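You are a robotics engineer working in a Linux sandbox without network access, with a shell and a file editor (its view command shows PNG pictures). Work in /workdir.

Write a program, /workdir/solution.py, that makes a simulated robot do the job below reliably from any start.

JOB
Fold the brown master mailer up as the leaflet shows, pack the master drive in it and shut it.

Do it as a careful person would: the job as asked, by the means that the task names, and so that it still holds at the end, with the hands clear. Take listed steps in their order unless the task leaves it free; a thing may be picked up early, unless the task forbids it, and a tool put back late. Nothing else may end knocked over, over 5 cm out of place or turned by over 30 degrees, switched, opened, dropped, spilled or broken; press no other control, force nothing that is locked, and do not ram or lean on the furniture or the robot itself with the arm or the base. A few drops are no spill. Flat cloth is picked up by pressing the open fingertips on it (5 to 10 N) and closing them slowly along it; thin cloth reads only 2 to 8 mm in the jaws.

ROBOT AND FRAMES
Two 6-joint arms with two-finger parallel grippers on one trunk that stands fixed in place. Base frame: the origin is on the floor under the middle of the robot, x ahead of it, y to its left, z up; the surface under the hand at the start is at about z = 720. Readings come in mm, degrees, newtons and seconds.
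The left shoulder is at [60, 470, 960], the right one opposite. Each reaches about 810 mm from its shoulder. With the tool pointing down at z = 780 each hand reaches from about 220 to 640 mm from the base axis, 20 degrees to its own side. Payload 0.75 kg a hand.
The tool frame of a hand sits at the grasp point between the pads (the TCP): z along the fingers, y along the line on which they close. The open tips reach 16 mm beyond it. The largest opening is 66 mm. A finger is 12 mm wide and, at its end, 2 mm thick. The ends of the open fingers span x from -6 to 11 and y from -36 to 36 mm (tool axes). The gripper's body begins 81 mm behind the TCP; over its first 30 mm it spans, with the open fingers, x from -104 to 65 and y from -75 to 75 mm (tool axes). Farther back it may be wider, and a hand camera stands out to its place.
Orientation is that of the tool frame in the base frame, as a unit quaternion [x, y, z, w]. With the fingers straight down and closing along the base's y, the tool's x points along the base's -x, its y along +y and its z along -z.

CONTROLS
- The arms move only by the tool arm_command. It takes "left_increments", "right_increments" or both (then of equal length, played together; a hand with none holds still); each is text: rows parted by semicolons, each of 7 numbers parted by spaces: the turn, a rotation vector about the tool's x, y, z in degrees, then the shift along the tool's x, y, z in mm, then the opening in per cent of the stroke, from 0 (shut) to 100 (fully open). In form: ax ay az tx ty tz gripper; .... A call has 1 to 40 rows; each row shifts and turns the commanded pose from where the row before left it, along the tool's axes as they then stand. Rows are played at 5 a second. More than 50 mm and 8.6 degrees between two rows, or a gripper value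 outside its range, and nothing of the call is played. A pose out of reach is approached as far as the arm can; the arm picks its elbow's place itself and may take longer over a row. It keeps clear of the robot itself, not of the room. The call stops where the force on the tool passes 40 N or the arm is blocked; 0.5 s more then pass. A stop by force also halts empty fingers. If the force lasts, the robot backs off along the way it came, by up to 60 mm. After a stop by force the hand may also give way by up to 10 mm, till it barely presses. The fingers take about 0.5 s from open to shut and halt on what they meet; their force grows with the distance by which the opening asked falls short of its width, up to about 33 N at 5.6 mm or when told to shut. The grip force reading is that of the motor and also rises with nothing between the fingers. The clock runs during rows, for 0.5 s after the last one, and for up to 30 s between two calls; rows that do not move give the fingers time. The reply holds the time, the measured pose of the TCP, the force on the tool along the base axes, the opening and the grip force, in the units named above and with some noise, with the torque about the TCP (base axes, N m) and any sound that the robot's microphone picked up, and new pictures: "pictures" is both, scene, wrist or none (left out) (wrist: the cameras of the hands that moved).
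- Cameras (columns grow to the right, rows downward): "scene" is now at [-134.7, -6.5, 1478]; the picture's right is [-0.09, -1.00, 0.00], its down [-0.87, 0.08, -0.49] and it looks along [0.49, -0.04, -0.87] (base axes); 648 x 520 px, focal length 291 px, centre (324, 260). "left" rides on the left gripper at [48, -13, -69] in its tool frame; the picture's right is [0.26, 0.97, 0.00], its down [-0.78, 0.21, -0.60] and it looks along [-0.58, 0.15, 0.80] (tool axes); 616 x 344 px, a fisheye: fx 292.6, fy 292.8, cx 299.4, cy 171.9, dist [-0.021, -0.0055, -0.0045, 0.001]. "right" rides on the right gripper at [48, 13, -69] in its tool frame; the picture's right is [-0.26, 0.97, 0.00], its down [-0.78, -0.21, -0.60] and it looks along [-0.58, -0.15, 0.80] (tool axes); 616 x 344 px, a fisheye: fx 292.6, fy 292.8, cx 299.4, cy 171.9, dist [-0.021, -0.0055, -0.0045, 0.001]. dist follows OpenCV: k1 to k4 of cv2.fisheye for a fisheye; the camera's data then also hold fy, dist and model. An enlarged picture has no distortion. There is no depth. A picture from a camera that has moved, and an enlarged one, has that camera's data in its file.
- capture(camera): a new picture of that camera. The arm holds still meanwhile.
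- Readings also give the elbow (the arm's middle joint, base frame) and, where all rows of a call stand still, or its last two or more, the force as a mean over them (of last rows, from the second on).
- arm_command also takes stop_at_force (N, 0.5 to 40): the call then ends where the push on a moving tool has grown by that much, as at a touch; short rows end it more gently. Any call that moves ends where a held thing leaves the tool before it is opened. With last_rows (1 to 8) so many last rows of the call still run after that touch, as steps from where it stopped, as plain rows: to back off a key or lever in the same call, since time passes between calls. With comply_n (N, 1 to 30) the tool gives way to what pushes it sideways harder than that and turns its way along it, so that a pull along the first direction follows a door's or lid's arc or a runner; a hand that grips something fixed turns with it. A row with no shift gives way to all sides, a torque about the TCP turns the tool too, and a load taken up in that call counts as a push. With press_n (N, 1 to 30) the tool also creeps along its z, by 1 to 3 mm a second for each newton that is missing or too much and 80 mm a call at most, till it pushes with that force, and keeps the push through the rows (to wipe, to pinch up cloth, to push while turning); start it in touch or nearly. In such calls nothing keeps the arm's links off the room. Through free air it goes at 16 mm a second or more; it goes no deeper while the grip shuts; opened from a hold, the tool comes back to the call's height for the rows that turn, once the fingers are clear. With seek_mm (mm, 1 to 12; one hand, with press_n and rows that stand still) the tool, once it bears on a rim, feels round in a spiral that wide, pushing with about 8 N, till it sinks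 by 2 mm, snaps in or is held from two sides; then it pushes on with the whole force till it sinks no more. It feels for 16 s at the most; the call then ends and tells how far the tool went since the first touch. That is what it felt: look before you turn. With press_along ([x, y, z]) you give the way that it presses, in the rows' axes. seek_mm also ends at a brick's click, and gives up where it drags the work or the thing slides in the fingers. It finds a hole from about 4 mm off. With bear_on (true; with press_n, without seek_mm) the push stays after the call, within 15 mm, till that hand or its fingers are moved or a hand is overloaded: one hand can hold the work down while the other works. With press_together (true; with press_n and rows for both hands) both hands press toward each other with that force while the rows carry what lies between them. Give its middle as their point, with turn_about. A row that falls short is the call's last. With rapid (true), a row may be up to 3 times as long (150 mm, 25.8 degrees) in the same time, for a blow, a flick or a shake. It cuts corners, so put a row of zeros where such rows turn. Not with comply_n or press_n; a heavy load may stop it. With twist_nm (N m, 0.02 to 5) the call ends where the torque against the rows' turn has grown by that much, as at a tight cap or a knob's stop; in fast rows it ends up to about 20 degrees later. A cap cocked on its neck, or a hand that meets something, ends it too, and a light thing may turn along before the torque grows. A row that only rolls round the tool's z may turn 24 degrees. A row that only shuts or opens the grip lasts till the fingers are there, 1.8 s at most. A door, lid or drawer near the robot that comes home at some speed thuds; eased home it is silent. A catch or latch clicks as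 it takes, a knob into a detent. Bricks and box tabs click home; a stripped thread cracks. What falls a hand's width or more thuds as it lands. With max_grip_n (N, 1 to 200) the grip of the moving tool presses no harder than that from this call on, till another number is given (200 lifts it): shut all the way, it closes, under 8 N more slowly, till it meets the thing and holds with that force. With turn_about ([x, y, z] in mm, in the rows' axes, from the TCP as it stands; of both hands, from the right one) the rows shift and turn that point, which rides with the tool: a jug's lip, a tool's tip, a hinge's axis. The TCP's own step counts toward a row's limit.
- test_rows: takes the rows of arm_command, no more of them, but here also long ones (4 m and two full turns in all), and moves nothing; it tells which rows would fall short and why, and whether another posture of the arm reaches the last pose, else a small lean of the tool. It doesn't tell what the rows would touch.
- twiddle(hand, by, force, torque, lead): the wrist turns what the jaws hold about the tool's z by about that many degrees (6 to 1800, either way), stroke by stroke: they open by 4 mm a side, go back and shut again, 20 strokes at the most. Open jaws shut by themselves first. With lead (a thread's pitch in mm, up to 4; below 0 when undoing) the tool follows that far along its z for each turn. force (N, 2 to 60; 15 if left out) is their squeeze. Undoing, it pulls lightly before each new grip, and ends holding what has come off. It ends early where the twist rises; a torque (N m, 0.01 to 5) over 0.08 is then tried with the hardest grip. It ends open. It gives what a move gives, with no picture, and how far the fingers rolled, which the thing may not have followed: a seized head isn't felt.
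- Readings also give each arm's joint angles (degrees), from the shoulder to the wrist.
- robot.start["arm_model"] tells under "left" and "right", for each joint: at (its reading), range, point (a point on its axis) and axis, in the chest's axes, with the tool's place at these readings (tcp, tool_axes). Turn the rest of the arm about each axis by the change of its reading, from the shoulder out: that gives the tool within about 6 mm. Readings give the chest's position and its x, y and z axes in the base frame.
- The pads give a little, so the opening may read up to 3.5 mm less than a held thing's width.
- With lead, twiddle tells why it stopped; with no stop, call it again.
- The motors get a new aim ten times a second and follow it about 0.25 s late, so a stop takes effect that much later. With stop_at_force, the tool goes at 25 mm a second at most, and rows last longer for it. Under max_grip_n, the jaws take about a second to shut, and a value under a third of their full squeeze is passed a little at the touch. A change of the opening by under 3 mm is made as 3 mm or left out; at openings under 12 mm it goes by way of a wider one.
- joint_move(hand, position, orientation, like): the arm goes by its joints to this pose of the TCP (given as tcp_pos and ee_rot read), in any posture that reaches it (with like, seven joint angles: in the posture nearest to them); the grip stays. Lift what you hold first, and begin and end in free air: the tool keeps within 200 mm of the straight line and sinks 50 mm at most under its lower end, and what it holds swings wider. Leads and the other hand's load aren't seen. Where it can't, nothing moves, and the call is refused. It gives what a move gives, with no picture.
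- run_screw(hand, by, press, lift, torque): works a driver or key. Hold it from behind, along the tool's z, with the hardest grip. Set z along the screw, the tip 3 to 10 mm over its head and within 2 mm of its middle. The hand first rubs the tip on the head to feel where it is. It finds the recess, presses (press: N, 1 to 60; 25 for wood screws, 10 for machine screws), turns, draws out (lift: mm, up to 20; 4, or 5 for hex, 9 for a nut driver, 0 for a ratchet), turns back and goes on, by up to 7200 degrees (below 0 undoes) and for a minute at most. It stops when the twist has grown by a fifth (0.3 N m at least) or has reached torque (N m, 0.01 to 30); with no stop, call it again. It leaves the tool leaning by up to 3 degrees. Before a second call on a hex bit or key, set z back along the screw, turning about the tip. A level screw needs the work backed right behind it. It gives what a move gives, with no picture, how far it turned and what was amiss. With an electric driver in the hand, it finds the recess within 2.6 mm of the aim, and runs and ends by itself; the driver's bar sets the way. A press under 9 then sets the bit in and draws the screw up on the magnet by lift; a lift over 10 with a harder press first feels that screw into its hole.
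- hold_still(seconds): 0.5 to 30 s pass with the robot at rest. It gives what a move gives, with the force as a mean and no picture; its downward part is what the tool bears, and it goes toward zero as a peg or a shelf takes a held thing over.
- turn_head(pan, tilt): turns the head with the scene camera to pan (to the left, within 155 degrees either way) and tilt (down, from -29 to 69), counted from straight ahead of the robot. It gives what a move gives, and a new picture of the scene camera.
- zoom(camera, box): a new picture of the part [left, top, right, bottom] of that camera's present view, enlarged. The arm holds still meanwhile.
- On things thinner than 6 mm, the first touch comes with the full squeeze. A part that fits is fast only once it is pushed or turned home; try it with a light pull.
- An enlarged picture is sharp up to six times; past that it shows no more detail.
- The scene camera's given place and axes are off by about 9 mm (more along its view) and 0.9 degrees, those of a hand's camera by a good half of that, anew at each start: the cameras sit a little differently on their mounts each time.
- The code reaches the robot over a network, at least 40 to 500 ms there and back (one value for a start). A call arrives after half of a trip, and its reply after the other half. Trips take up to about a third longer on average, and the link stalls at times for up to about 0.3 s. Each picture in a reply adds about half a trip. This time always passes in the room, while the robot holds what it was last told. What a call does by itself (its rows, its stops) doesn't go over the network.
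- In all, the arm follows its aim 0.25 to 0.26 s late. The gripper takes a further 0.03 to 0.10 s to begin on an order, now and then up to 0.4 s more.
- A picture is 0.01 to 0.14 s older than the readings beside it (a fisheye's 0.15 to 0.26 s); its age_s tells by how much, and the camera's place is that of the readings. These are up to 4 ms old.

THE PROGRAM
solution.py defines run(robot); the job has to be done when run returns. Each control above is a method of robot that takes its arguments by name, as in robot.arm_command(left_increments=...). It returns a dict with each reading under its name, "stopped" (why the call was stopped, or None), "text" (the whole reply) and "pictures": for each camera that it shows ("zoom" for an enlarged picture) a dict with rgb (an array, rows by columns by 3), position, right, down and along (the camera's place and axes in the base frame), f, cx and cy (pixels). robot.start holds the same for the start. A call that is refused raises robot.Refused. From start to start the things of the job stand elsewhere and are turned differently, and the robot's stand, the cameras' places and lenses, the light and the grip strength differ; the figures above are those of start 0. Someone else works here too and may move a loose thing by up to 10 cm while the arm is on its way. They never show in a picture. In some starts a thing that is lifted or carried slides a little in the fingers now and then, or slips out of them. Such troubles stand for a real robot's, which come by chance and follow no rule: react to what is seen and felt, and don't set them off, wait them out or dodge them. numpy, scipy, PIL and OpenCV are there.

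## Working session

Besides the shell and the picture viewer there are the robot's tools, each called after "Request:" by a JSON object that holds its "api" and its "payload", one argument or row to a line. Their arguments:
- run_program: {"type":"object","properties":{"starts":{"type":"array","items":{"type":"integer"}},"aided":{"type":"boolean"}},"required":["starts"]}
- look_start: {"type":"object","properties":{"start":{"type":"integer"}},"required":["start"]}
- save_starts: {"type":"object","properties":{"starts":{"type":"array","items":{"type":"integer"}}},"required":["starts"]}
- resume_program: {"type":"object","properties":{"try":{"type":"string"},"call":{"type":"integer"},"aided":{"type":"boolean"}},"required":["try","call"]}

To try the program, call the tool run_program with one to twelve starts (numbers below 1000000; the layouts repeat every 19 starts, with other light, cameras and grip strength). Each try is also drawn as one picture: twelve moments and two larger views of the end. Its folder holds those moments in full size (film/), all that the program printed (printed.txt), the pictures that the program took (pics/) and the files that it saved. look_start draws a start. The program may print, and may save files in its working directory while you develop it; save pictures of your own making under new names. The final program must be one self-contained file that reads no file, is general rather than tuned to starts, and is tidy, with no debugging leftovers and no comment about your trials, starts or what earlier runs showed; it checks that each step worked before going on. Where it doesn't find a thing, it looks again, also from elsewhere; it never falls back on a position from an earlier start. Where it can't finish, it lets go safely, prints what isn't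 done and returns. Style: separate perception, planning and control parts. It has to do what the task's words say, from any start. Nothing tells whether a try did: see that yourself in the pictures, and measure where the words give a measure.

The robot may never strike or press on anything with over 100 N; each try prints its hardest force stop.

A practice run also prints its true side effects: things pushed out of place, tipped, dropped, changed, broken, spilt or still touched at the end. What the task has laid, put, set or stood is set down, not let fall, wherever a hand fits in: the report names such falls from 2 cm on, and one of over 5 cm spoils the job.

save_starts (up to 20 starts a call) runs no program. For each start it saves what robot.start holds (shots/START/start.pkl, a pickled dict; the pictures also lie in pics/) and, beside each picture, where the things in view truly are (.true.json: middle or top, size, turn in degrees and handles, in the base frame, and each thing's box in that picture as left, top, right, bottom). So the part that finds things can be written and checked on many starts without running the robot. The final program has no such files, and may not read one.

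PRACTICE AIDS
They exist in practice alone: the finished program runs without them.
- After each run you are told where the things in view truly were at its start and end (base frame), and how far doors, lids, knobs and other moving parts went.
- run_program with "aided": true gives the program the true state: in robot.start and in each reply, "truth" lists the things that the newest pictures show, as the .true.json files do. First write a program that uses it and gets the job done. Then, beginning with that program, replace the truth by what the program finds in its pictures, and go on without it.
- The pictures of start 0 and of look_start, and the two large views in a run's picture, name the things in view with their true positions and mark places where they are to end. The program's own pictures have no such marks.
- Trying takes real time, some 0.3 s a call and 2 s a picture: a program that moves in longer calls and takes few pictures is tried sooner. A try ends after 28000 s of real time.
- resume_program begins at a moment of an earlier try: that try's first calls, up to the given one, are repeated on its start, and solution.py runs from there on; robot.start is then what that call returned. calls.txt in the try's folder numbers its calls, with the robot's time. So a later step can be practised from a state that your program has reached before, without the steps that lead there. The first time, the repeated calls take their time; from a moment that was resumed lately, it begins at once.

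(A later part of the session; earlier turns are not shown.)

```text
truly, at the start (base frame, mm): brown master mailer middle [351.0, -4.0, 721.0], turned -66.0 degrees; master drive middle [391.0, -248.0, 730.0], turned 13.0 degrees; brown master mailer inside top [355.0, -2.0, 723.0], turned -66.0 degrees; brown master mailer left outer wall middle [305.0, 102.0, 721.0], turned to -0.0 degrees (shut 90.0, open 0.0); brown master mailer left wall top middle [293.0, 129.0, 721.0], turned to 0.0 degrees (shut 90.0, open 0.0); brown master mailer left back ear middle [382.0, 130.0, 721.0], turned to 0.0 degrees (shut 90.0, open 0.0); brown master mailer left inner wall middle [281.0, 156.0, 721.0], turned to 0.0 degrees (shut 90.0, open 0.0); brown master mailer right inner wall middle [421.0, -163.0, 721.0], turned to 0.0 degrees (shut 90.0, open 0.0); brown master mailer right front ear middle [321.0, -137.0, 721.0], turned to -0.0 degrees (shut 90.0, open 0.0); brown master mailer right wall top middle [410.0, -136.0, 721.0], turned to 0.0 degrees (shut 90.0, open 0.0); brown master mailer left front ear middle [232.0, 64.0, 721.0], turned to -0.0 degrees (shut 90.0, open 0.0); brown master mailer right outer wall middle [398.0, -109.0, 721.0], turned to -0.0 degrees (shut 90.0, open 0.0); brown master mailer back wall middle [427.0, 30.0, 721.0], turned to -0.0 degrees (shut 90.0, open 0.0); brown master mailer left lid wing middle [464.0, 151.0, 721.0], turned to 0.0 degrees (shut 90.0, open 0.0); brown master mailer front wall middle [276.0, -37.0, 721.0], turned to 0.0 degrees (shut 90.0, open 0.0); brown master mailer lid middle [502.0, 63.0, 721.0], turned to -0.0 degrees (shut 90.0, open 0.0)
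truly, at the end (base frame, mm): brown master mailer middle [354.0, 49.0, 721.0], turned -85.0 degrees; master drive middle [356.0, 45.0, 733.0], turned 95.0 degrees; brown master mailer inside top [358.0, 50.0, 723.0], turned -85.0 degrees; brown master mailer left wall top middle [347.0, 134.0, 775.0], turned to 79.9 degrees (shut 90.0, open 0.0); microphone grille middle [270.0, -445.0, 753.0], turned -90.0 degrees; brown master mailer left outer wall middle [346.0, 137.0, 748.0], turned to 89.6 degrees (shut 90.0, open 0.0); brown master mailer left front ear middle [315.0, 131.0, 747.0], turned to 89.5 degrees (shut 90.0, open 0.0); brown master mailer left inner wall middle [347.0, 130.0, 750.0], turned to 99.2 degrees (shut 90.0, open 0.0); brown master mailer left lid wing middle [348.0, 123.0, 753.0], turned to 97.7 degrees (shut 90.0, open 0.0); microphone capsule middle [360.0, -445.0, 745.0], turned -90.0 degrees; brown master mailer left back ear middle [378.0, 137.0, 746.0], turned to 89.5 degrees (shut 90.0, open 0.0); microphone sleeve middle [450.0, -445.0, 768.0], turned -90.0 degrees; brown master mailer right wall top middle [362.0, -36.0, 775.0], turned to 81.3 degrees (shut 90.0, open 0.0); brown master mailer right front ear middle [330.0, -38.0, 747.0], turned to 89.5 degrees (shut 90.0, open 0.0); brown master mailer right outer wall middle [362.0, -39.0, 748.0], turned to 89.5 degrees (shut 90.0, open 0.0); brown master mailer right inner wall middle [362.0, -32.0, 750.0], turned to 97.9 degrees (shut 90.0, open 0.0)
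truly, parts that move: brown master mailer left outer wall turns from 90 (shut) to 0 (open) degrees: -0 at the start, -0.1 to 90.5 on the way, 89.6 at the end; brown master mailer left wall top turns from 90 (shut) to 0 (open) degrees: 0 at the start, 0 to 99.5 on the way, 79.9 at the end; brown master mailer left back ear turns from 90 (shut) to 0 (open) degrees: 0 at the start, -37.1 to 163.4 on the way, 89.5 at the end; brown master mailer left inner wall turns from 90 (shut) to 0 (open) degrees: 0 at the start, 0 to 100.6 on the way, 99.2 at the end; brown master mailer right inner wall turns from 90 (shut) to 0 (open) degrees: 0 at the start, -6.9 to 99.8 on the way, 97.9 at the end; brown master mailer right front ear turns from 90 (shut) to 0 (open) degrees: -0 at the start, -27.8 to 172 on the way, 89.5 at the end; brown master mailer right wall top turns from 90 (shut) to 0 (open) degrees: 0 at the start, -9.7 to 99.1 on the way, 81.3 at the end; brown master mailer left front ear turns from 90 (shut) to 0 (open) degrees: -0 at the start, -27.8 to 159.2 on the way, 89.5 at the end
The mailer is folded, packed and shut.

start 1013: the program ran to its end; ended at 589 s after 235 calls; force stops 0; side effects: none; picture: runs/048_start1013/film.png
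truly, at the start (base frame, mm): brown master mailer middle [278.0, 118.0, 721.0], turned -83.0 degrees; master drive middle [467.0, -90.0, 730.0], turned 107.0 degrees; brown master mailer inside top [282.0, 118.0, 723.0], turned -83.0 degrees; brown master mailer left back ear middle [347.0, 236.0, 721.0], turned to 0.0 degrees (shut 90.0, open 0.0); brown master mailer left wall top middle [262.0, 261.0, 721.0], turned to 0.0 degrees (shut 90.0, open 0.0); brown master mailer left inner wall middle [258.0, 291.0, 721.0], turned to 0.0 degrees (shut 90.0, open 0.0); brown master mailer left lid wing middle [432.0, 232.0, 721.0], turned to 0.0 degrees (shut 90.0, open 0.0); brown master mailer right inner wall middle [299.0, -55.0, 721.0], turned to 0.0 degrees (shut 90.0, open 0.0); brown master mailer right wall top middle [295.0, -26.0, 721.0], turned to 0.0 degrees (shut 90.0, open 0.0); brown master mailer left outer wall middle [265.0, 232.0, 721.0], turned to -0.0 degrees (shut 90.0, open 0.0); brown master mailer right back ear middle [372.0, 18.0, 721.0], turned to 0.0 degrees (shut 90.0, open 0.0); brown master mailer right outer wall middle [292.0, 3.0, 721.0], turned to -0.0 degrees (shut 90.0, open 0.0); brown master mailer back wall middle [361.0, 127.0, 721.0], turned to -0.0 degrees (shut 90.0, open 0.0); brown master mailer right lid wing middle [454.0, 41.0, 721.0], turned to 0.0 degrees (shut 90.0, open 0.0); brown master mailer right front ear middle [210.0, -1.0, 721.0], turned to -0.0 degrees (shut 90.0, open 0.0); brown master mailer lid middle [442.0, 137.0, 721.0], turned to -0.0 degrees (shut 90.0, open 0.0)
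truly, at the end (base frame, mm): brown master mailer middle [354.0, 36.0, 721.0], turned -85.0 degrees; master drive middle [357.0, 35.0, 733.0], turned 94.0 degrees; brown master mailer inside top [358.0, 37.0, 723.0], turned -85.0 degrees; microphone grille middle [270.0, -295.0, 753.0], turned -90.0 degrees; microphone capsule middle [360.0, -295.0, 745.0], turned -90.0 degrees; microphone sleeve middle [450.0, -295.0, 768.0], turned -90.0 degrees; brown master mailer left wall top middle [346.0, 121.0, 775.0], turned to 79.5 degrees (shut 90.0, open 0.0); valve microphone chassis middle [380.0, -435.0, 796.0], turned -90.0 degrees; brown master mailer left outer wall middle [345.0, 124.0, 748.0], turned to 89.6 degrees (shut 90.0, open 0.0); brown master mailer left front ear middle [314.0, 118.0, 747.0], turned to 89.5 degrees (shut 90.0, open 0.0); brown master mailer left inner wall middle [346.0, 117.0, 750.0], turned to 99.6 degrees (shut 90.0, open 0.0); brown master mailer left lid wing middle [347.0, 110.0, 753.0], turned to 98.6 degrees (shut 90.0, open 0.0); brown master mailer right wall top middle [361.0, -49.0, 775.0], turned to 82.4 degrees (shut 90.0, open 0.0); brown master mailer left back ear middle [377.0, 124.0, 746.0], turned to 89.5 degrees (shut 90.0, open 0.0); brown master mailer right front ear middle [329.0, -51.0, 747.0], turned to 89.5 degrees (shut 90.0, open 0.0); brown master mailer right outer wall middle [362.0, -52.0, 748.0], turned to 89.5 degrees (shut 90.0, open 0.0)
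truly, parts that move: brown master mailer left back ear turns from 90 (shut) to 0 (open) degrees: 0 at the start, -38.3 to 163.4 on the way, 89.5 at the end; brown master mailer left wall top turns from 90 (shut) to 0 (open) degrees: 0 at the start, 0 to 98.8 on the way, 79.5 at the end; brown master mailer left inner wall turns from 90 (shut) to 0 (open) degrees: 0 at the start, 0 to 100.8 on the way, 99.6 at the end; brown master mailer left lid wing turns from 90 (shut) to 0 (open) degrees: 0 at the start, -33 to 172 on the way, 98.6 at the end; brown master mailer right inner wall turns from 90 (shut) to 0 (open) degrees: 0 at the start, -5.7 to 98.1 on the way, 96.7 at the end; brown master mailer right wall top turns from 90 (shut) to 0 (open) degrees: 0 at the start, -7.6 to 98 on the way, 82.4 at the end; brown master mailer left outer wall turns from 90 (shut) to 0 (open) degrees: -0 at the start, -0.1 to 90.5 on the way, 89.6 at the end; brown master mailer right back ear turns from 90 (shut) to 0 (open) degrees: 0 at the start, -17.9 to 160.5 on the way, 89.5 at the end
The mailer is folded, packed and shut.

start 1014: the program ran to its end; ended at 597 s after 245 calls; force stops 0; side effects: none; picture: runs/048_start1014/film.png
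truly, at the start (base frame, mm): brown master mailer middle [345.0, 90.0, 721.0], turned -125.0 degrees; master drive middle [491.0, -219.0, 730.0], turned -123.0 degrees; brown master mailer inside top [348.0, 88.0, 723.0], turned -125.0 degrees; brown master mailer left outer wall middle [411.0, 184.0, 721.0], turned to -0.0 degrees (shut 90.0, open 0.0); brown master mailer left wall top middle [428.0, 209.0, 721.0], turned to 0.0 degrees (shut 90.0, open 0.0); brown master mailer left front ear middle [341.0, 227.0, 721.0], turned to -0.0 degrees (shut 90.0, open 0.0); brown master mailer left back ear middle [475.0, 133.0, 721.0], turned to 0.0 degrees (shut 90.0, open 0.0); brown master mailer left inner wall middle [445.0, 233.0, 721.0], turned to 0.0 degrees (shut 90.0, open 0.0); brown master mailer front wall middle [277.0, 137.0, 721.0], turned to 0.0 degrees (shut 90.0, open 0.0); brown master mailer back wall middle [413.0, 42.0, 721.0], turned to -0.0 degrees (shut 90.0, open 0.0); brown master mailer left lid wing middle [536.0, 74.0, 721.0], turned to 0.0 degrees (shut 90.0, open 0.0); brown master mailer lid middle [480.0, -4.0, 721.0], turned to -0.0 degrees (shut 90.0, open 0.0); brown master mailer right back ear middle [349.0, -47.0, 721.0], turned to 0.0 degrees (shut 90.0, open 0.0); brown master mailer right outer wall middle [279.0, -4.0, 721.0], turned to -0.0 degrees (shut 90.0, open 0.0); brown master mailer right lid wing middle [426.0, -84.0, 721.0], turned to 0.0 degrees (shut 90.0, open 0.0); brown master mailer right inner wall middle [245.0, -53.0, 721.0], turned to 0.0 degrees (shut 90.0, open 0.0)
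truly, at the end (base frame, mm): brown master mailer middle [349.0, 53.0, 721.0], turned -90.0 degrees; master drive middle [346.0, 52.0, 733.0], turned -89.0 degrees; brown master mailer inside top [353.0, 53.0, 723.0], turned -90.0 degrees; microphone grille middle [270.0, -395.0, 753.0], turned -90.0 degrees; brown master mailer left wall top middle [349.0, 138.0, 775.0], turned to 80.2 degrees (shut 90.0, open 0.0); microphone capsule middle [360.0, -395.0, 745.0], turned -90.0 degrees; microphone sleeve middle [450.0, -395.0, 768.0], turned -90.0 degrees; brown master mailer left outer wall middle [349.0, 141.0, 748.0], turned to 89.6 degrees (shut 90.0, open 0.0); brown master mailer left front ear middle [317.0, 138.0, 747.0], turned to 89.5 degrees (shut 90.0, open 0.0); brown master mailer left inner wall middle [349.0, 134.0, 750.0], turned to 98.9 degrees (shut 90.0, open 0.0); brown master mailer left lid wing middle [349.0, 126.0, 753.0], turned to 99.8 degrees (shut 90.0, open 0.0); brown master mailer left back ear middle [380.0, 138.0, 746.0], turned to 89.5 degrees (shut 90.0, open 0.0); brown master mailer right wall top middle [349.0, -33.0, 775.0], turned to 83.8 degrees (shut 90.0, open 0.0); brown master mailer right outer wall middle [349.0, -36.0, 748.0], turned to 89.5 degrees (shut 90.0, open 0.0); brown master mailer right front ear middle [317.0, -32.0, 747.0], turned to 89.5 degrees (shut 90.0, open 0.0); brown master mailer right inner wall middle [349.0, -29.0, 749.0], turned to 95.4 degrees (shut 90.0, open 0.0)
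truly, parts that move: brown master mailer left outer wall turns from 90 (shut) to 0 (open) degrees: -0 at the start, -0 to 90.5 on the way, 89.6 at the end; brown master mailer left wall top turns from 90 (shut) to 0 (open) degrees: 0 at the start, 0 to 99.6 on the way, 80.2 at the end; brown master mailer left front ear turns from 90 (shut) to 0 (open) degrees: -0 at the start, -29.4 to 160.1 on the way, 89.5 at the end; brown master mailer left back ear turns from 90 (shut) to 0 (open) degrees: 0 at the start, -40.5 to 162 on the way, 89.5 at the end; brown master mailer left inner wall turns from 90 (shut) to 0 (open) degrees: 0 at the start, 0 to 111.2 on the way, 98.9 at the end; brown master mailer front wall turns from 90 (shut) to 0 (open) degrees: 0 at the start, -0.1 to 148.9 on the way, 89.2 at the end; brown master mailer back wall turns from 90 (shut) to 0 (open) degrees: -0 at the start, -0.1 to 151.4 on the way, 91.3 at the end; brown master mailer left lid wing turns from 90 (shut) to 0 (open) degrees: 0 at the start, -35 to 172 on the way, 99.8 at the end
The mailer is folded, packed and shut.

start 1015: the program ran to its end; ended at 620 s after 251 calls; force stops 0; side effects: none; picture: runs/048_start1015/film.png
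truly, at the start (base frame, mm): brown master mailer middle [368.0, 140.0, 721.0], turned -66.0 degrees; master drive middle [410.0, -192.0, 730.0], turned -6.0 degrees; brown master mailer inside top [371.0, 142.0, 723.0], turned -66.0 degrees; brown master mailer left outer wall middle [321.0, 245.0, 721.0], turned to -0.0 degrees (shut 90.0, open 0.0); brown master mailer left back ear middle [398.0, 273.0, 721.0], turned to 0.0 degrees (shut 90.0, open 0.0); brown master mailer left wall top middle [309.0, 272.0, 721.0], turned to 0.0 degrees (shut 90.0, open 0.0); brown master mailer back wall middle [444.0, 174.0, 721.0], turned to -0.0 degrees (shut 90.0, open 0.0); brown master mailer left inner wall middle [297.0, 299.0, 721.0], turned to 0.0 degrees (shut 90.0, open 0.0); brown master mailer left front ear middle [248.0, 207.0, 721.0], turned to -0.0 degrees (shut 90.0, open 0.0); brown master mailer front wall middle [292.0, 106.0, 721.0], turned to 0.0 degrees (shut 90.0, open 0.0); brown master mailer left lid wing middle [480.0, 295.0, 721.0], turned to 0.0 degrees (shut 90.0, open 0.0); brown master mailer lid middle [518.0, 207.0, 721.0], turned to -0.0 degrees (shut 90.0, open 0.0); brown master mailer right outer wall middle [414.0, 35.0, 721.0], turned to -0.0 degrees (shut 90.0, open 0.0); brown master mailer right back ear middle [487.0, 73.0, 721.0], turned to 0.0 degrees (shut 90.0, open 0.0); brown master mailer right front ear middle [338.0, 7.0, 721.0], turned to -0.0 degrees (shut 90.0, open 0.0); brown master mailer right wall top middle [427.0, 8.0, 721.0], turned to 0.0 degrees (shut 90.0, open 0.0)
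truly, at the end (base frame, mm): brown master mailer middle [343.0, 41.0, 721.0], turned -85.0 degrees; master drive middle [344.0, 38.0, 733.0], turned 94.0 degrees; brown master mailer inside top [347.0, 42.0, 723.0], turned -85.0 degrees; microphone grille middle [270.0, -295.0, 753.0], turned -90.0 degrees; microphone capsule middle [360.0, -295.0, 745.0], turned -90.0 degrees; microphone sleeve middle [450.0, -295.0, 768.0], turned -90.0 degrees; brown master mailer left wall top middle [337.0, 126.0, 775.0], turned to 79.9 degrees (shut 90.0, open 0.0); valve microphone chassis middle [380.0, -435.0, 796.0], turned -90.0 degrees; brown master mailer left outer wall middle [336.0, 130.0, 748.0], turned to 89.6 degrees (shut 90.0, open 0.0); brown master mailer right wall top middle [350.0, -43.0, 775.0], turned to 80.5 degrees (shut 90.0, open 0.0); brown master mailer left front ear middle [305.0, 124.0, 747.0], turned to 89.5 degrees (shut 90.0, open 0.0); brown master mailer left inner wall middle [337.0, 123.0, 750.0], turned to 99.2 degrees (shut 90.0, open 0.0); brown master mailer left lid wing middle [338.0, 115.0, 753.0], turned to 99.2 degrees (shut 90.0, open 0.0); brown master mailer left back ear middle [368.0, 129.0, 746.0], turned to 89.5 degrees (shut 90.0, open 0.0); brown master mailer right front ear middle [318.0, -46.0, 747.0], turned to 89.5 degrees (shut 90.0, open 0.0); brown master mailer right outer wall middle [350.0, -47.0, 748.0], turned to 89.5 degrees (shut 90.0, open 0.0)
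truly, parts that move: brown master mailer left outer wall turns from 90 (shut) to 0 (open) degrees: -0 at the start, -0.1 to 90.5 on the way, 89.6 at the end; brown master mailer left back ear turns from 90 (shut) to 0 (open) degrees: 0 at the start, -38.8 to 159.9 on the way, 89.5 at the end; brown master mailer left wall top turns from 90 (shut) to 0 (open) degrees: 0 at the start, 0 to 99.4 on the way, 79.9 at the end; brown master mailer back wall turns from 90 (shut) to 0 (open) degrees: -0 at the start, -0.1 to 92.4 on the way, 91.2 at the end; brown master mailer left inner wall turns from 90 (shut) to 0 (open) degrees: 0 at the start, 0 to 110.2 on the way, 99.2 at the end; brown master mailer left front ear turns from 90 (shut) to 0 (open) degrees: -0 at the start, -25.5 to 159.8 on the way, 89.5 at the end; brown master mailer front wall turns from 90 (shut) to 0 (open) degrees: 0 at the start, -0.1 to 147.3 on the way, 89.2 at the end; brown master mailer left lid wing turns from 90 (shut) to 0 (open) degrees: 0 at the start, -34.8 to 172 on the way, 99.2 at the end
The mailer is folded, packed and shut.

start 1016: the program ran to its end; ended at 666 s after 246 calls; force stops 0; side effects: none; picture: runs/048_start1016/film.png
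truly, at the start (base frame, mm): brown master mailer middle [283.0, 114.0, 721.0], turned -130.0 degrees; master drive middle [472.0, -147.0, 730.0], turned -13.0 degrees; brown master mailer inside top [286.0, 111.0, 723.0], turned -130.0 degrees; brown master mailer right lid wing middle [349.0, -66.0, 721.0], turned to 0.0 degrees (shut 90.0, open 0.0); brown master mailer right back ear middle [276.0, -23.0, 721.0], turned to 0.0 degrees (shut 90.0, open 0.0); brown master mailer lid middle [410.0, 9.0, 721.0], turned to -0.0 degrees (shut 90.0, open 0.0); brown master mailer left outer wall middle [357.0, 202.0, 721.0], turned to -0.0 degrees (shut 90.0, open 0.0); brown master mailer left wall top middle [376.0, 225.0, 721.0], turned to 0.0 degrees (shut 90.0, open 0.0); brown master mailer tuck flap middle [470.0, -41.0, 721.0], turned to -0.0 degrees (shut 90.0, open 0.0); brown master mailer left back ear middle [416.0, 146.0, 721.0], turned to 0.0 degrees (shut 90.0, open 0.0); brown master mailer left inner wall middle [394.0, 248.0, 721.0], turned to 0.0 degrees (shut 90.0, open 0.0); brown master mailer back wall middle [347.0, 61.0, 721.0], turned to -0.0 degrees (shut 90.0, open 0.0); brown master mailer left front ear middle [290.0, 250.0, 721.0], turned to -0.0 degrees (shut 90.0, open 0.0); brown master mailer right outer wall middle [210.0, 25.0, 721.0], turned to -0.0 degrees (shut 90.0, open 0.0); brown master mailer right wall top middle [191.0, 2.0, 721.0], turned to 0.0 degrees (shut 90.0, open 0.0); brown master mailer right inner wall middle [172.0, -20.0, 721.0], turned to 0.0 degrees (shut 90.0, open 0.0)
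truly, at the end (base frame, mm): brown master mailer middle [333.0, 57.0, 721.0], turned -90.0 degrees; master drive middle [331.0, 55.0, 733.0], turned -89.0 degrees; brown master mailer inside top [337.0, 57.0, 723.0], turned -90.0 degrees; microphone sleeve middle [400.0, -345.0, 768.0], turned -90.0 degrees; microphone grille middle [220.0, -345.0, 753.0], turned -90.0 degrees; microphone capsule middle [310.0, -345.0, 745.0], turned -90.0 degrees; brown master mailer left wall top middle [333.0, 142.0, 775.0], turned to 84.3 degrees (shut 90.0, open 0.0); brown master mailer left outer wall middle [333.0, 145.0, 748.0], turned to 89.5 degrees (shut 90.0, open 0.0); brown master mailer left front ear middle [301.0, 142.0, 747.0], turned to 89.5 degrees (shut 90.0, open 0.0); brown master mailer left inner wall middle [333.0, 138.0, 749.0], turned to 94.9 degrees (shut 90.0, open 0.0); brown master mailer left lid wing middle [333.0, 131.0, 753.0], turned to 98.9 degrees (shut 90.0, open 0.0); brown master mailer left back ear middle [364.0, 142.0, 746.0], turned to 89.5 degrees (shut 90.0, open 0.0); brown master mailer right wall top middle [334.0, -28.0, 775.0], turned to 83.4 degrees (shut 90.0, open 0.0); brown master mailer right outer wall middle [334.0, -32.0, 748.0], turned to 89.5 degrees (shut 90.0, open 0.0); valve microphone chassis middle [330.0, -485.0, 796.0], turned -90.0 degrees; brown master mailer right front ear middle [302.0, -29.0, 747.0], turned to 89.5 degrees (shut 90.0, open 0.0)
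truly, parts that move: brown master mailer right lid wing turns from 90 (shut) to 0 (open) degrees: 0 at the start, -0.7 to 172 on the way, 102.2 at the end; brown master mailer right back ear turns from 90 (shut) to 0 (open) degrees: 0 at the start, -19.1 to 153.7 on the way, 89.5 at the end; brown master mailer lid turns from 90 (shut) to 0 (open) degrees: -0 at the start, -71.3 to 91.1 on the way, 91.1 at the end; brown master mailer left outer wall turns from 90 (shut) to 0 (open) degrees: -0 at the start, -0.1 to 90.6 on the way, 89.5 at the end; brown master mailer left wall top turns from 90 (shut) to 0 (open) degrees: 0 at the start, 0 to 99.5 on the way, 84.3 at the end; brown master mailer tuck flap turns from 90 (shut) to 0 (open) degrees: -0 at the start, -2 to 112.9 on the way, 88.4 at the end; brown master mailer left back ear turns from 90 (shut) to 0 (open) degrees: 0 at the start, -40.6 to 156.8 on the way, 89.5 at the end; brown master mailer left inner wall turns from 90 (shut) to 0 (open) degrees: 0 at the start, 0 to 95.8 on the way, 94.9 at the end
The mailer is folded, packed and shut.
```

View /workdir/runs/048_start1008/film.png

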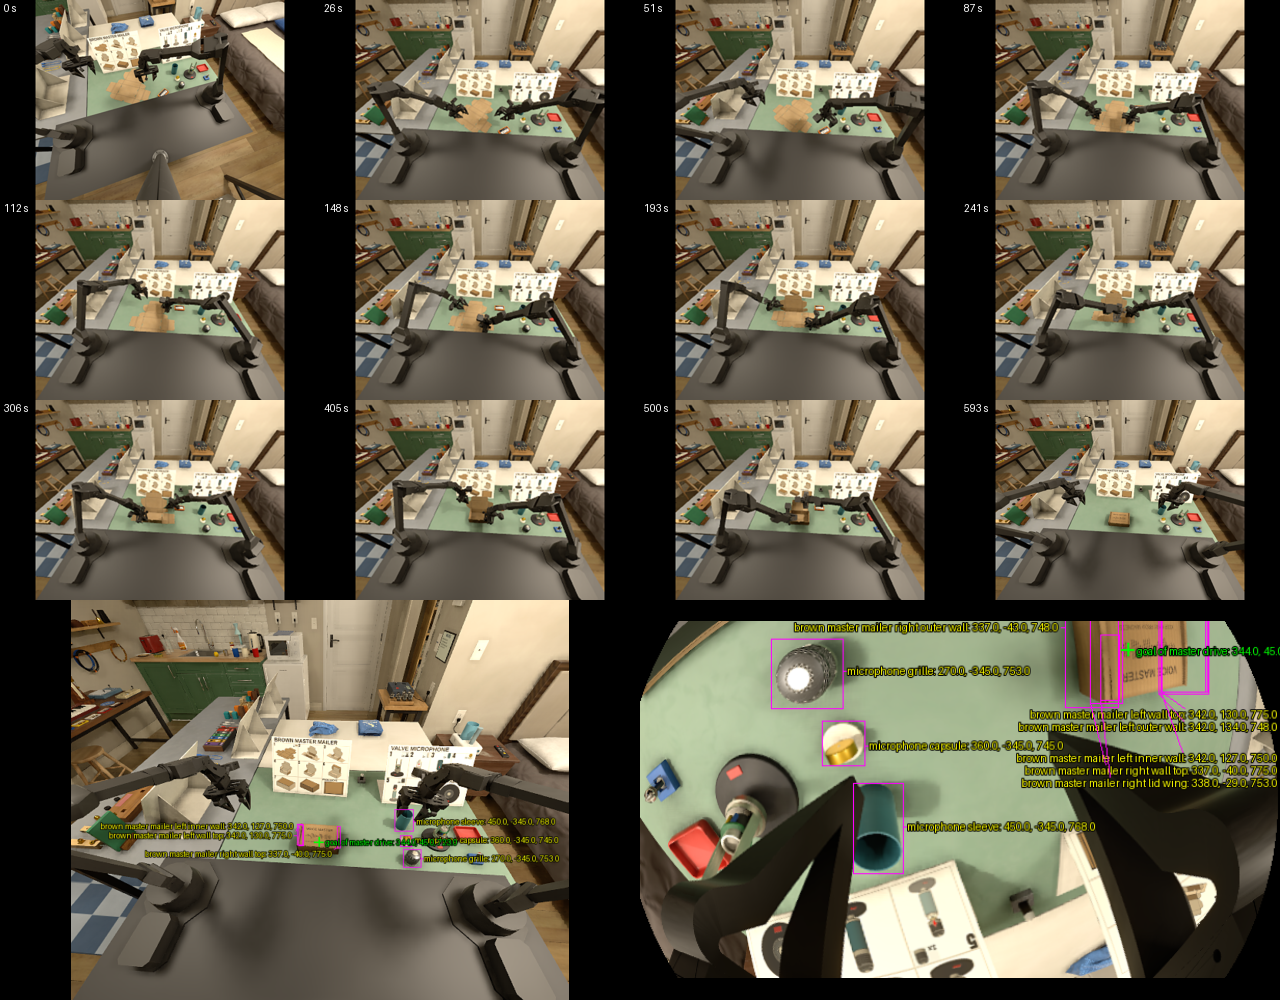

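```bash
cd /workdir; ls runs/048_start1008 runs/048_start1008/film; ls runs/048_start1008/pics | tail -16; for d in runs/048_*; do echo "== $d: $(cat $d/printed.txt | tr '\n' '|')"; done; tail -32 runs/048_start1008/calls.txt | cut -c1-150
```

```text
runs/048_start1008:
calls.txt
film
film.png
pics
printed.txt
solution.py

runs/048_start1008/film:
00_0s.png
01_26s.png
02_51s.png
03_87s.png
04_112s.png
05_148s.png
06_193s.png
07_241s.png
08_306s.png
09_405s.png
10_500s.png
11_593s.png
259_zoom.json
259_zoom.png
260_zoom.json
260_zoom.png
263_zoom.json
263_zoom.png
271_zoom.json
271_zoom.png
272_zoom.json
272_zoom.png
274_zoom.json
274_zoom.png
279_zoom.json
279_zoom.png
290_zoom.json
290_zoom.png
== runs/048_start1007: The mailer is folded, packed and shut.|
== runs/048_start1008: The mailer is folded, packed and shut.|
== runs/048_start1009: folding the left ears in: the back ear does not stay in|The mailer is folded, packed and shut.|
== runs/048_start1010: The mailer is folded, packed and shut.|
== runs/048_start1011: The mailer is folded, packed and shut.|
== runs/048_start1012: The mailer is folded, packed and shut.|
== runs/048_start1013: The mailer is folded, packed and shut.|
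== runs/048_start1014: The mailer is folded, packed and shut.|
== runs/048_start1015: The mailer is folded, packed and shut.|
== runs/048_start1016: The mailer is folded, packed and shut.|
215 515.6 s arm_command
216 515.7 s zoom
217 516.1 s zoom
218 516.3 s zoom
219 516.5 s zoom
220 522.0 s arm_command
221 523.2 s arm_command
222 523.3 s zoom
223 525.1 s arm_command
224 526.7 s arm_command
225 532.3 s arm_command
226 534.3 s arm_command
227 537.3 s arm_command
228 542.8 s arm_command
229 542.9 s zoom
230 543.2 s zoom
231 548.1 s arm_command
232 548.2 s zoom
233 550.5 s arm_command
234 558.0 s arm_command
235 562.5 s arm_command
236 562.6 s zoom
237 565.2 s arm_command
238 567.6 s arm_command
239 571.6 s arm_command
240 575.6 s arm_command
241 580.2 s hold_still
242 581.4 s arm_command
243 585.4 s arm_command
244 589.6 s arm_command
245 593.2 s hold_still
246 593.3 s zoom
```

```bash
cd /workdir; cat > /tmp/ends.py <<'E'
import sys,glob,os
from PIL import Image,ImageDraw
runs=sorted(glob.glob('runs/%s_*'%sys.argv[1]))
W,H=324,260
im=Image.new('RGB',(W*4,H*((len(runs)+1)//2)))
for i,r in enumerate(runs):
    p=sorted(glob.glob(r+'/pics/*_zoom.png'))
    for k,f in enumerate((p[-4],p[-1])):
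        t=Image.open(f).convert('RGB').resize((W,H),Image.LANCZOS)
        ImageDraw.Draw(t).text((4,4),r.split('start')[1]+(' packed' if k==0 else ' end'),fill=(255,255,0))
        im.paste(t,(((i%2)*2+k)*W,(i//2)*H))
im.save('/tmp/ends.png')
E
python3 /tmp/ends.py 048
```

```text
(no output)
```

View /tmp/ends.png

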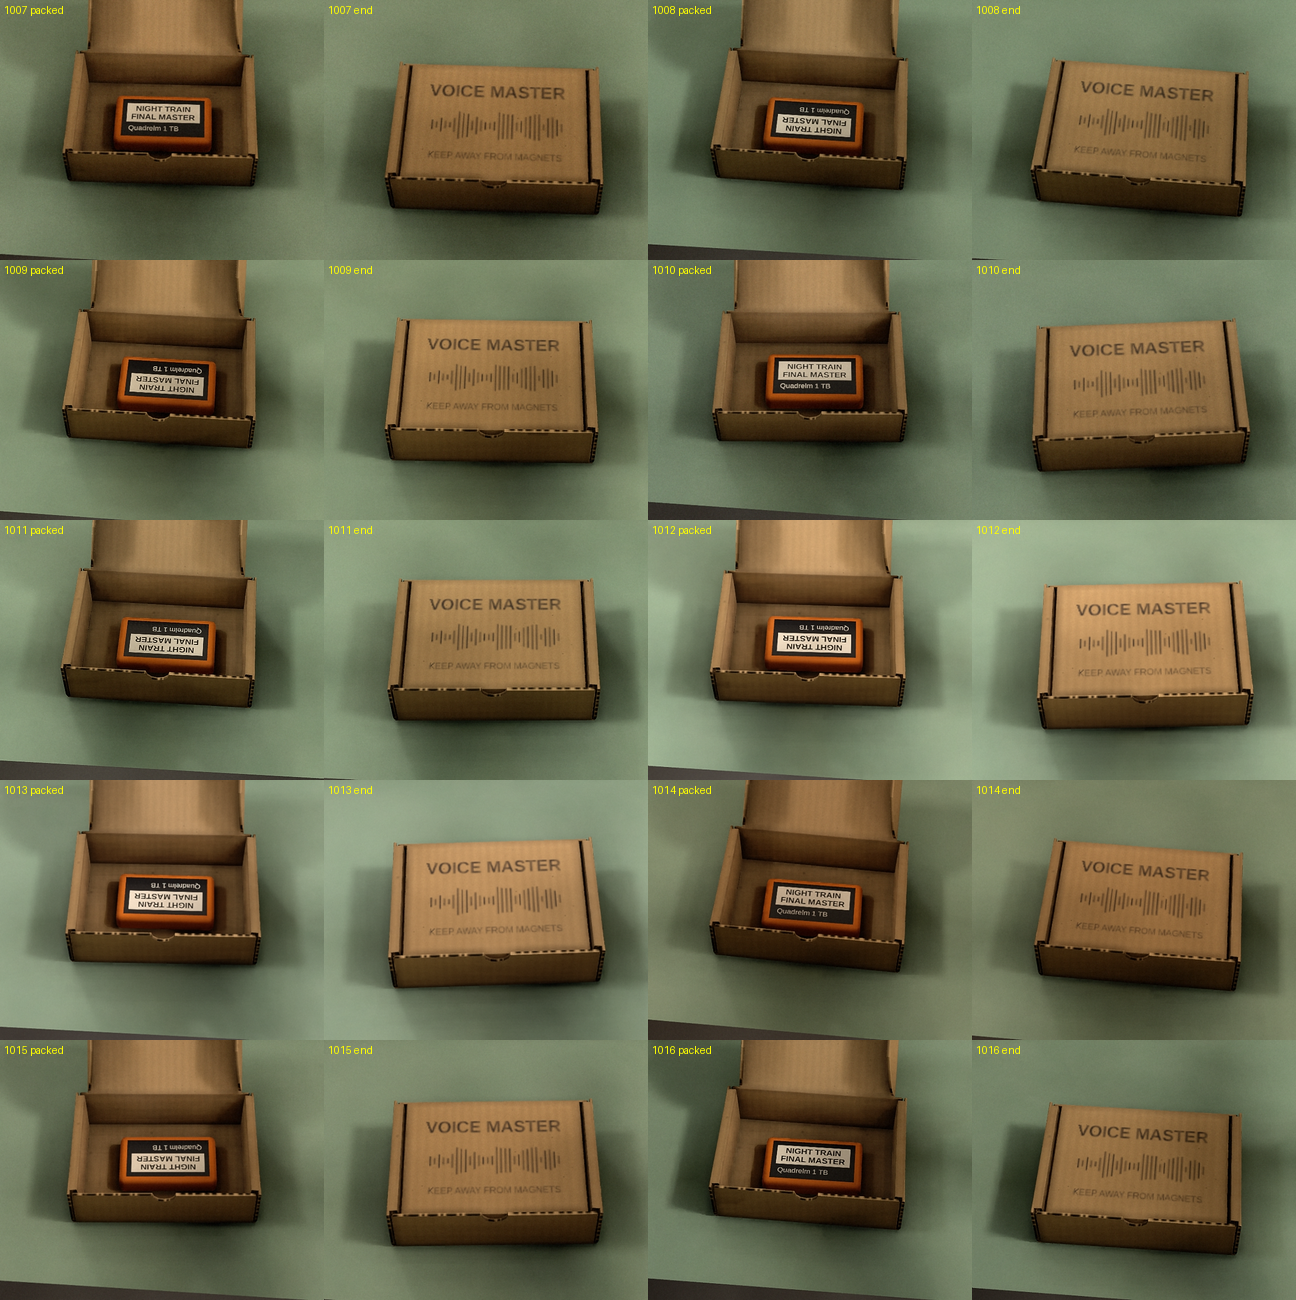

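Request:
{"api": "run_program", "payload": {
  "starts": [1017,1018,1019,1020,1021,1022,1023,1024,1025]
}}

```text
start 1017: the program ran to its end; ended at 599 s after 244 calls; force stops 0; side effects: none; picture: runs/049_start1017/film.png
truly, at the start (base frame, mm): brown master mailer middle [304.0, 232.0, 721.0], turned -86.0 degrees; master drive middle [319.0, -111.0, 730.0], turned -27.0 degrees; brown master mailer inside top [308.0, 232.0, 723.0], turned -86.0 degrees; brown master mailer right inner wall middle [317.0, 58.0, 721.0], turned to 0.0 degrees (shut 90.0, open 0.0); brown master mailer right wall top middle [315.0, 87.0, 721.0], turned to 0.0 degrees (shut 90.0, open 0.0); brown master mailer right outer wall middle [313.0, 117.0, 721.0], turned to -0.0 degrees (shut 90.0, open 0.0); brown master mailer right front ear middle [231.0, 117.0, 721.0], turned to -0.0 degrees (shut 90.0, open 0.0); brown master mailer right back ear middle [394.0, 128.0, 721.0], turned to 0.0 degrees (shut 90.0, open 0.0); brown master mailer front wall middle [222.0, 226.0, 721.0], turned to 0.0 degrees (shut 90.0, open 0.0); brown master mailer right lid wing middle [476.0, 148.0, 721.0], turned to 0.0 degrees (shut 90.0, open 0.0); brown master mailer back wall middle [387.0, 238.0, 721.0], turned to -0.0 degrees (shut 90.0, open 0.0); brown master mailer left back ear middle [378.0, 347.0, 721.0], turned to 0.0 degrees (shut 90.0, open 0.0); brown master mailer left inner wall middle [292.0, 406.0, 721.0], turned to 0.0 degrees (shut 90.0, open 0.0); brown master mailer left wall top middle [294.0, 376.0, 721.0], turned to 0.0 degrees (shut 90.0, open 0.0); microphone grille middle [270.0, -245.0, 753.0], turned -90.0 degrees; brown master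 mailer left outer wall middle [296.0, 347.0, 721.0], turned to -0.0 degrees (shut 90.0, open 0.0)
truly, at the end (base frame, mm): brown master mailer middle [359.0, 51.0, 721.0], turned -91.0 degrees; master drive middle [361.0, 45.0, 733.0], turned -91.0 degrees; brown master mailer inside top [363.0, 51.0, 723.0], turned -91.0 degrees; microphone grille middle [270.0, -245.0, 753.0], turned -90.0 degrees; microphone capsule middle [360.0, -245.0, 745.0], turned -90.0 degrees; microphone sleeve middle [450.0, -245.0, 768.0], turned -90.0 degrees; valve microphone chassis middle [380.0, -385.0, 796.0], turned -90.0 degrees; brown master mailer left wall top middle [360.0, 136.0, 775.0], turned to 80.1 degrees (shut 90.0, open 0.0); brown master mailer left front ear middle [328.0, 137.0, 747.0], turned to 89.5 degrees (shut 90.0, open 0.0); brown master mailer left outer wall middle [360.0, 139.0, 748.0], turned to 89.6 degrees (shut 90.0, open 0.0); brown master mailer left inner wall middle [360.0, 132.0, 750.0], turned to 99.0 degrees (shut 90.0, open 0.0); brown master mailer left lid wing middle [360.0, 126.0, 753.0], turned to 97.1 degrees (shut 90.0, open 0.0); brown master mailer left back ear middle [392.0, 135.0, 746.0], turned to 89.5 degrees (shut 90.0, open 0.0); brown master mailer right wall top middle [357.0, -34.0, 775.0], turned to 80.9 degrees (shut 90.0, open 0.0); brown master mailer right outer wall middle [357.0, -38.0, 748.0], turned to 89.5 degrees (shut 90.0, open 0.0); brown master mailer right front ear middle [325.0, -34.0, 747.0], turned to 89.5 degrees (shut 90.0, open 0.0)
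truly, parts that move: brown master mailer right inner wall turns from 90 (shut) to 0 (open) degrees: 0 at the start, -4.7 to 99.8 on the way, 98.2 at the end; brown master mailer right wall top turns from 90 (shut) to 0 (open) degrees: 0 at the start, -6.6 to 98.4 on the way, 80.9 at the end; brown master mailer right outer wall turns from 90 (shut) to 0 (open) degrees: -0 at the start, -0.1 to 90.6 on the way, 89.5 at the end; brown master mailer right front ear turns from 90 (shut) to 0 (open) degrees: -0 at the start, -28.8 to 172 on the way, 89.5 at the end; brown master mailer right back ear turns from 90 (shut) to 0 (open) degrees: 0 at the start, -17.5 to 166.4 on the way, 89.5 at the end; brown master mailer front wall turns from 90 (shut) to 0 (open) degrees: 0 at the start, -0.1 to 148.8 on the way, 89 at the end; brown master mailer right lid wing turns from 90 (shut) to 0 (open) degrees: 0 at the start, 0 to 172 on the way, 97.1 at the end; brown master mailer back wall turns from 90 (shut) to 0 (open) degrees: -0 at the start, -0.1 to 92.4 on the way, 91.4 at the end
The mailer is folded, packed and shut.

start 1018: the program ran to its end; ended at 626 s after 235 calls; force stops 0; side effects: none; picture: runs/049_start1018/film.png
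truly, at the start (base frame, mm): brown master mailer middle [286.0, 143.0, 721.0], turned -82.0 degrees; master drive middle [261.0, -158.0, 730.0], turned -126.0 degrees; brown master mailer inside top [290.0, 144.0, 723.0], turned -82.0 degrees; brown master mailer left back ear middle [351.0, 263.0, 721.0], turned to 0.0 degrees (shut 90.0, open 0.0); brown master mailer left lid wing middle [436.0, 261.0, 721.0], turned to 0.0 degrees (shut 90.0, open 0.0); brown master mailer left outer wall middle [270.0, 257.0, 721.0], turned to -0.0 degrees (shut 90.0, open 0.0); brown master mailer back wall middle [368.0, 155.0, 721.0], turned to -0.0 degrees (shut 90.0, open 0.0); brown master mailer left wall top middle [266.0, 286.0, 721.0], turned to 0.0 degrees (shut 90.0, open 0.0); brown master mailer right inner wall middle [310.0, -29.0, 721.0], turned to 0.0 degrees (shut 90.0, open 0.0); brown master mailer lid middle [449.0, 166.0, 721.0], turned to -0.0 degrees (shut 90.0, open 0.0); brown master mailer left inner wall middle [262.0, 316.0, 721.0], turned to 0.0 degrees (shut 90.0, open 0.0); brown master mailer right wall top middle [306.0, 0.0, 721.0], turned to 0.0 degrees (shut 90.0, open 0.0); brown master mailer right outer wall middle [302.0, 29.0, 721.0], turned to -0.0 degrees (shut 90.0, open 0.0); brown master mailer right back ear middle [382.0, 46.0, 721.0], turned to 0.0 degrees (shut 90.0, open 0.0); brown master mailer tuck flap middle [526.0, 177.0, 721.0], turned to -0.0 degrees (shut 90.0, open 0.0); brown master mailer left front ear middle [190.0, 240.0, 721.0], turned to -0.0 degrees (shut 90.0, open 0.0)
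truly, at the end (base frame, mm): brown master mailer middle [350.0, 47.0, 721.0], turned -87.0 degrees; brown master mailer inside top [354.0, 48.0, 723.0], turned -87.0 degrees; microphone grille middle [270.0, -295.0, 753.0], turned -90.0 degrees; microphone capsule middle [360.0, -295.0, 745.0], turned -90.0 degrees; microphone sleeve middle [450.0, -295.0, 768.0], turned -90.0 degrees; brown master mailer left wall top middle [346.0, 133.0, 775.0], turned to 79.7 degrees (shut 90.0, open 0.0); valve microphone chassis middle [380.0, -435.0, 796.0], turned -90.0 degrees; brown master mailer left outer wall middle [346.0, 136.0, 748.0], turned to 89.6 degrees (shut 90.0, open 0.0); brown master mailer left front ear middle [314.0, 131.0, 747.0], turned to 89.5 degrees (shut 90.0, open 0.0); brown master mailer left inner wall middle [346.0, 129.0, 750.0], turned to 99.4 degrees (shut 90.0, open 0.0); brown master mailer left lid wing middle [347.0, 121.0, 753.0], turned to 99.0 degrees (shut 90.0, open 0.0); brown master mailer left back ear middle [377.0, 134.0, 746.0], turned to 89.5 degrees (shut 90.0, open 0.0); brown master mailer right wall top middle [353.0, -38.0, 775.0], turned to 81.4 degrees (shut 90.0, open 0.0); brown master mailer right front ear middle [321.0, -39.0, 747.0], turned to 89.5 degrees (shut 90.0, open 0.0); brown master mailer right outer wall middle [354.0, -41.0, 748.0], turned to 89.5 degrees (shut 90.0, open 0.0); brown master mailer right inner wall middle [353.0, -34.0, 749.0], turned to 97.8 degrees (shut 90.0, open 0.0)
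truly, parts that move: brown master mailer left back ear turns from 90 (shut) to 0 (open) degrees: 0 at the start, -36.9 to 157.2 on the way, 89.5 at the end; brown master mailer left lid wing turns from 90 (shut) to 0 (open) degrees: 0 at the start, -33.8 to 172 on the way, 99 at the end; brown master mailer left outer wall turns from 90 (shut) to 0 (open) degrees: -0 at the start, -0.1 to 90.5 on the way, 89.6 at the end; brown master mailer back wall turns from 90 (shut) to 0 (open) degrees: -0 at the start, -0.1 to 92.4 on the way, 91 at the end; brown master mailer left wall top turns from 90 (shut) to 0 (open) degrees: 0 at the start, 0 to 99.2 on the way, 79.7 at the end; brown master mailer right inner wall turns from 90 (shut) to 0 (open) degrees: 0 at the start, -7.3 to 99.2 on the way, 97.8 at the end; brown master mailer lid turns from 90 (shut) to 0 (open) degrees: -0 at the start, -76.2 to 91.5 on the way, 91.5 at the end; brown master mailer left inner wall turns from 90 (shut) to 0 (open) degrees: 0 at the start, 0 to 100.6 on the way, 99.4 at the end
The mailer is folded, packed and shut.

start 1019: the program ran to its end; ended at 606 s after 223 calls; force stops 0; side effects: none; picture: runs/049_start1019/film.png
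truly, at the start (base frame, mm): brown master mailer middle [315.0, 104.0, 721.0], turned -88.0 degrees; master drive middle [510.0, -174.0, 730.0], turned -57.0 degrees; brown master mailer inside top [319.0, 104.0, 723.0], turned -88.0 degrees; brown master mailer left back ear middle [392.0, 217.0, 721.0], turned to 0.0 degrees (shut 90.0, open 0.0); brown master mailer left lid wing middle [477.0, 207.0, 721.0], turned to 0.0 degrees (shut 90.0, open 0.0); brown master mailer left wall top middle [309.0, 249.0, 721.0], turned to 0.0 degrees (shut 90.0, open 0.0); brown master mailer left outer wall middle [310.0, 219.0, 721.0], turned to -0.0 degrees (shut 90.0, open 0.0); brown master mailer left inner wall middle [308.0, 278.0, 721.0], turned to 0.0 degrees (shut 90.0, open 0.0); brown master mailer right inner wall middle [322.0, -70.0, 721.0], turned to 0.0 degrees (shut 90.0, open 0.0); brown master mailer back wall middle [398.0, 107.0, 721.0], turned to -0.0 degrees (shut 90.0, open 0.0); brown master mailer right wall top middle [321.0, -41.0, 721.0], turned to 0.0 degrees (shut 90.0, open 0.0); brown master mailer lid middle [479.0, 110.0, 721.0], turned to -0.0 degrees (shut 90.0, open 0.0); brown master mailer right outer wall middle [320.0, -11.0, 721.0], turned to -0.0 degrees (shut 90.0, open 0.0); brown master mailer right back ear middle [401.0, -2.0, 721.0], turned to 0.0 degrees (shut 90.0, open 0.0); brown master mailer right front ear middle [238.0, -9.0, 721.0], turned to -0.0 degrees (shut 90.0, open 0.0); brown master mailer left front ear middle [229.0, 210.0, 721.0], turned to -0.0 degrees (shut 90.0, open 0.0)
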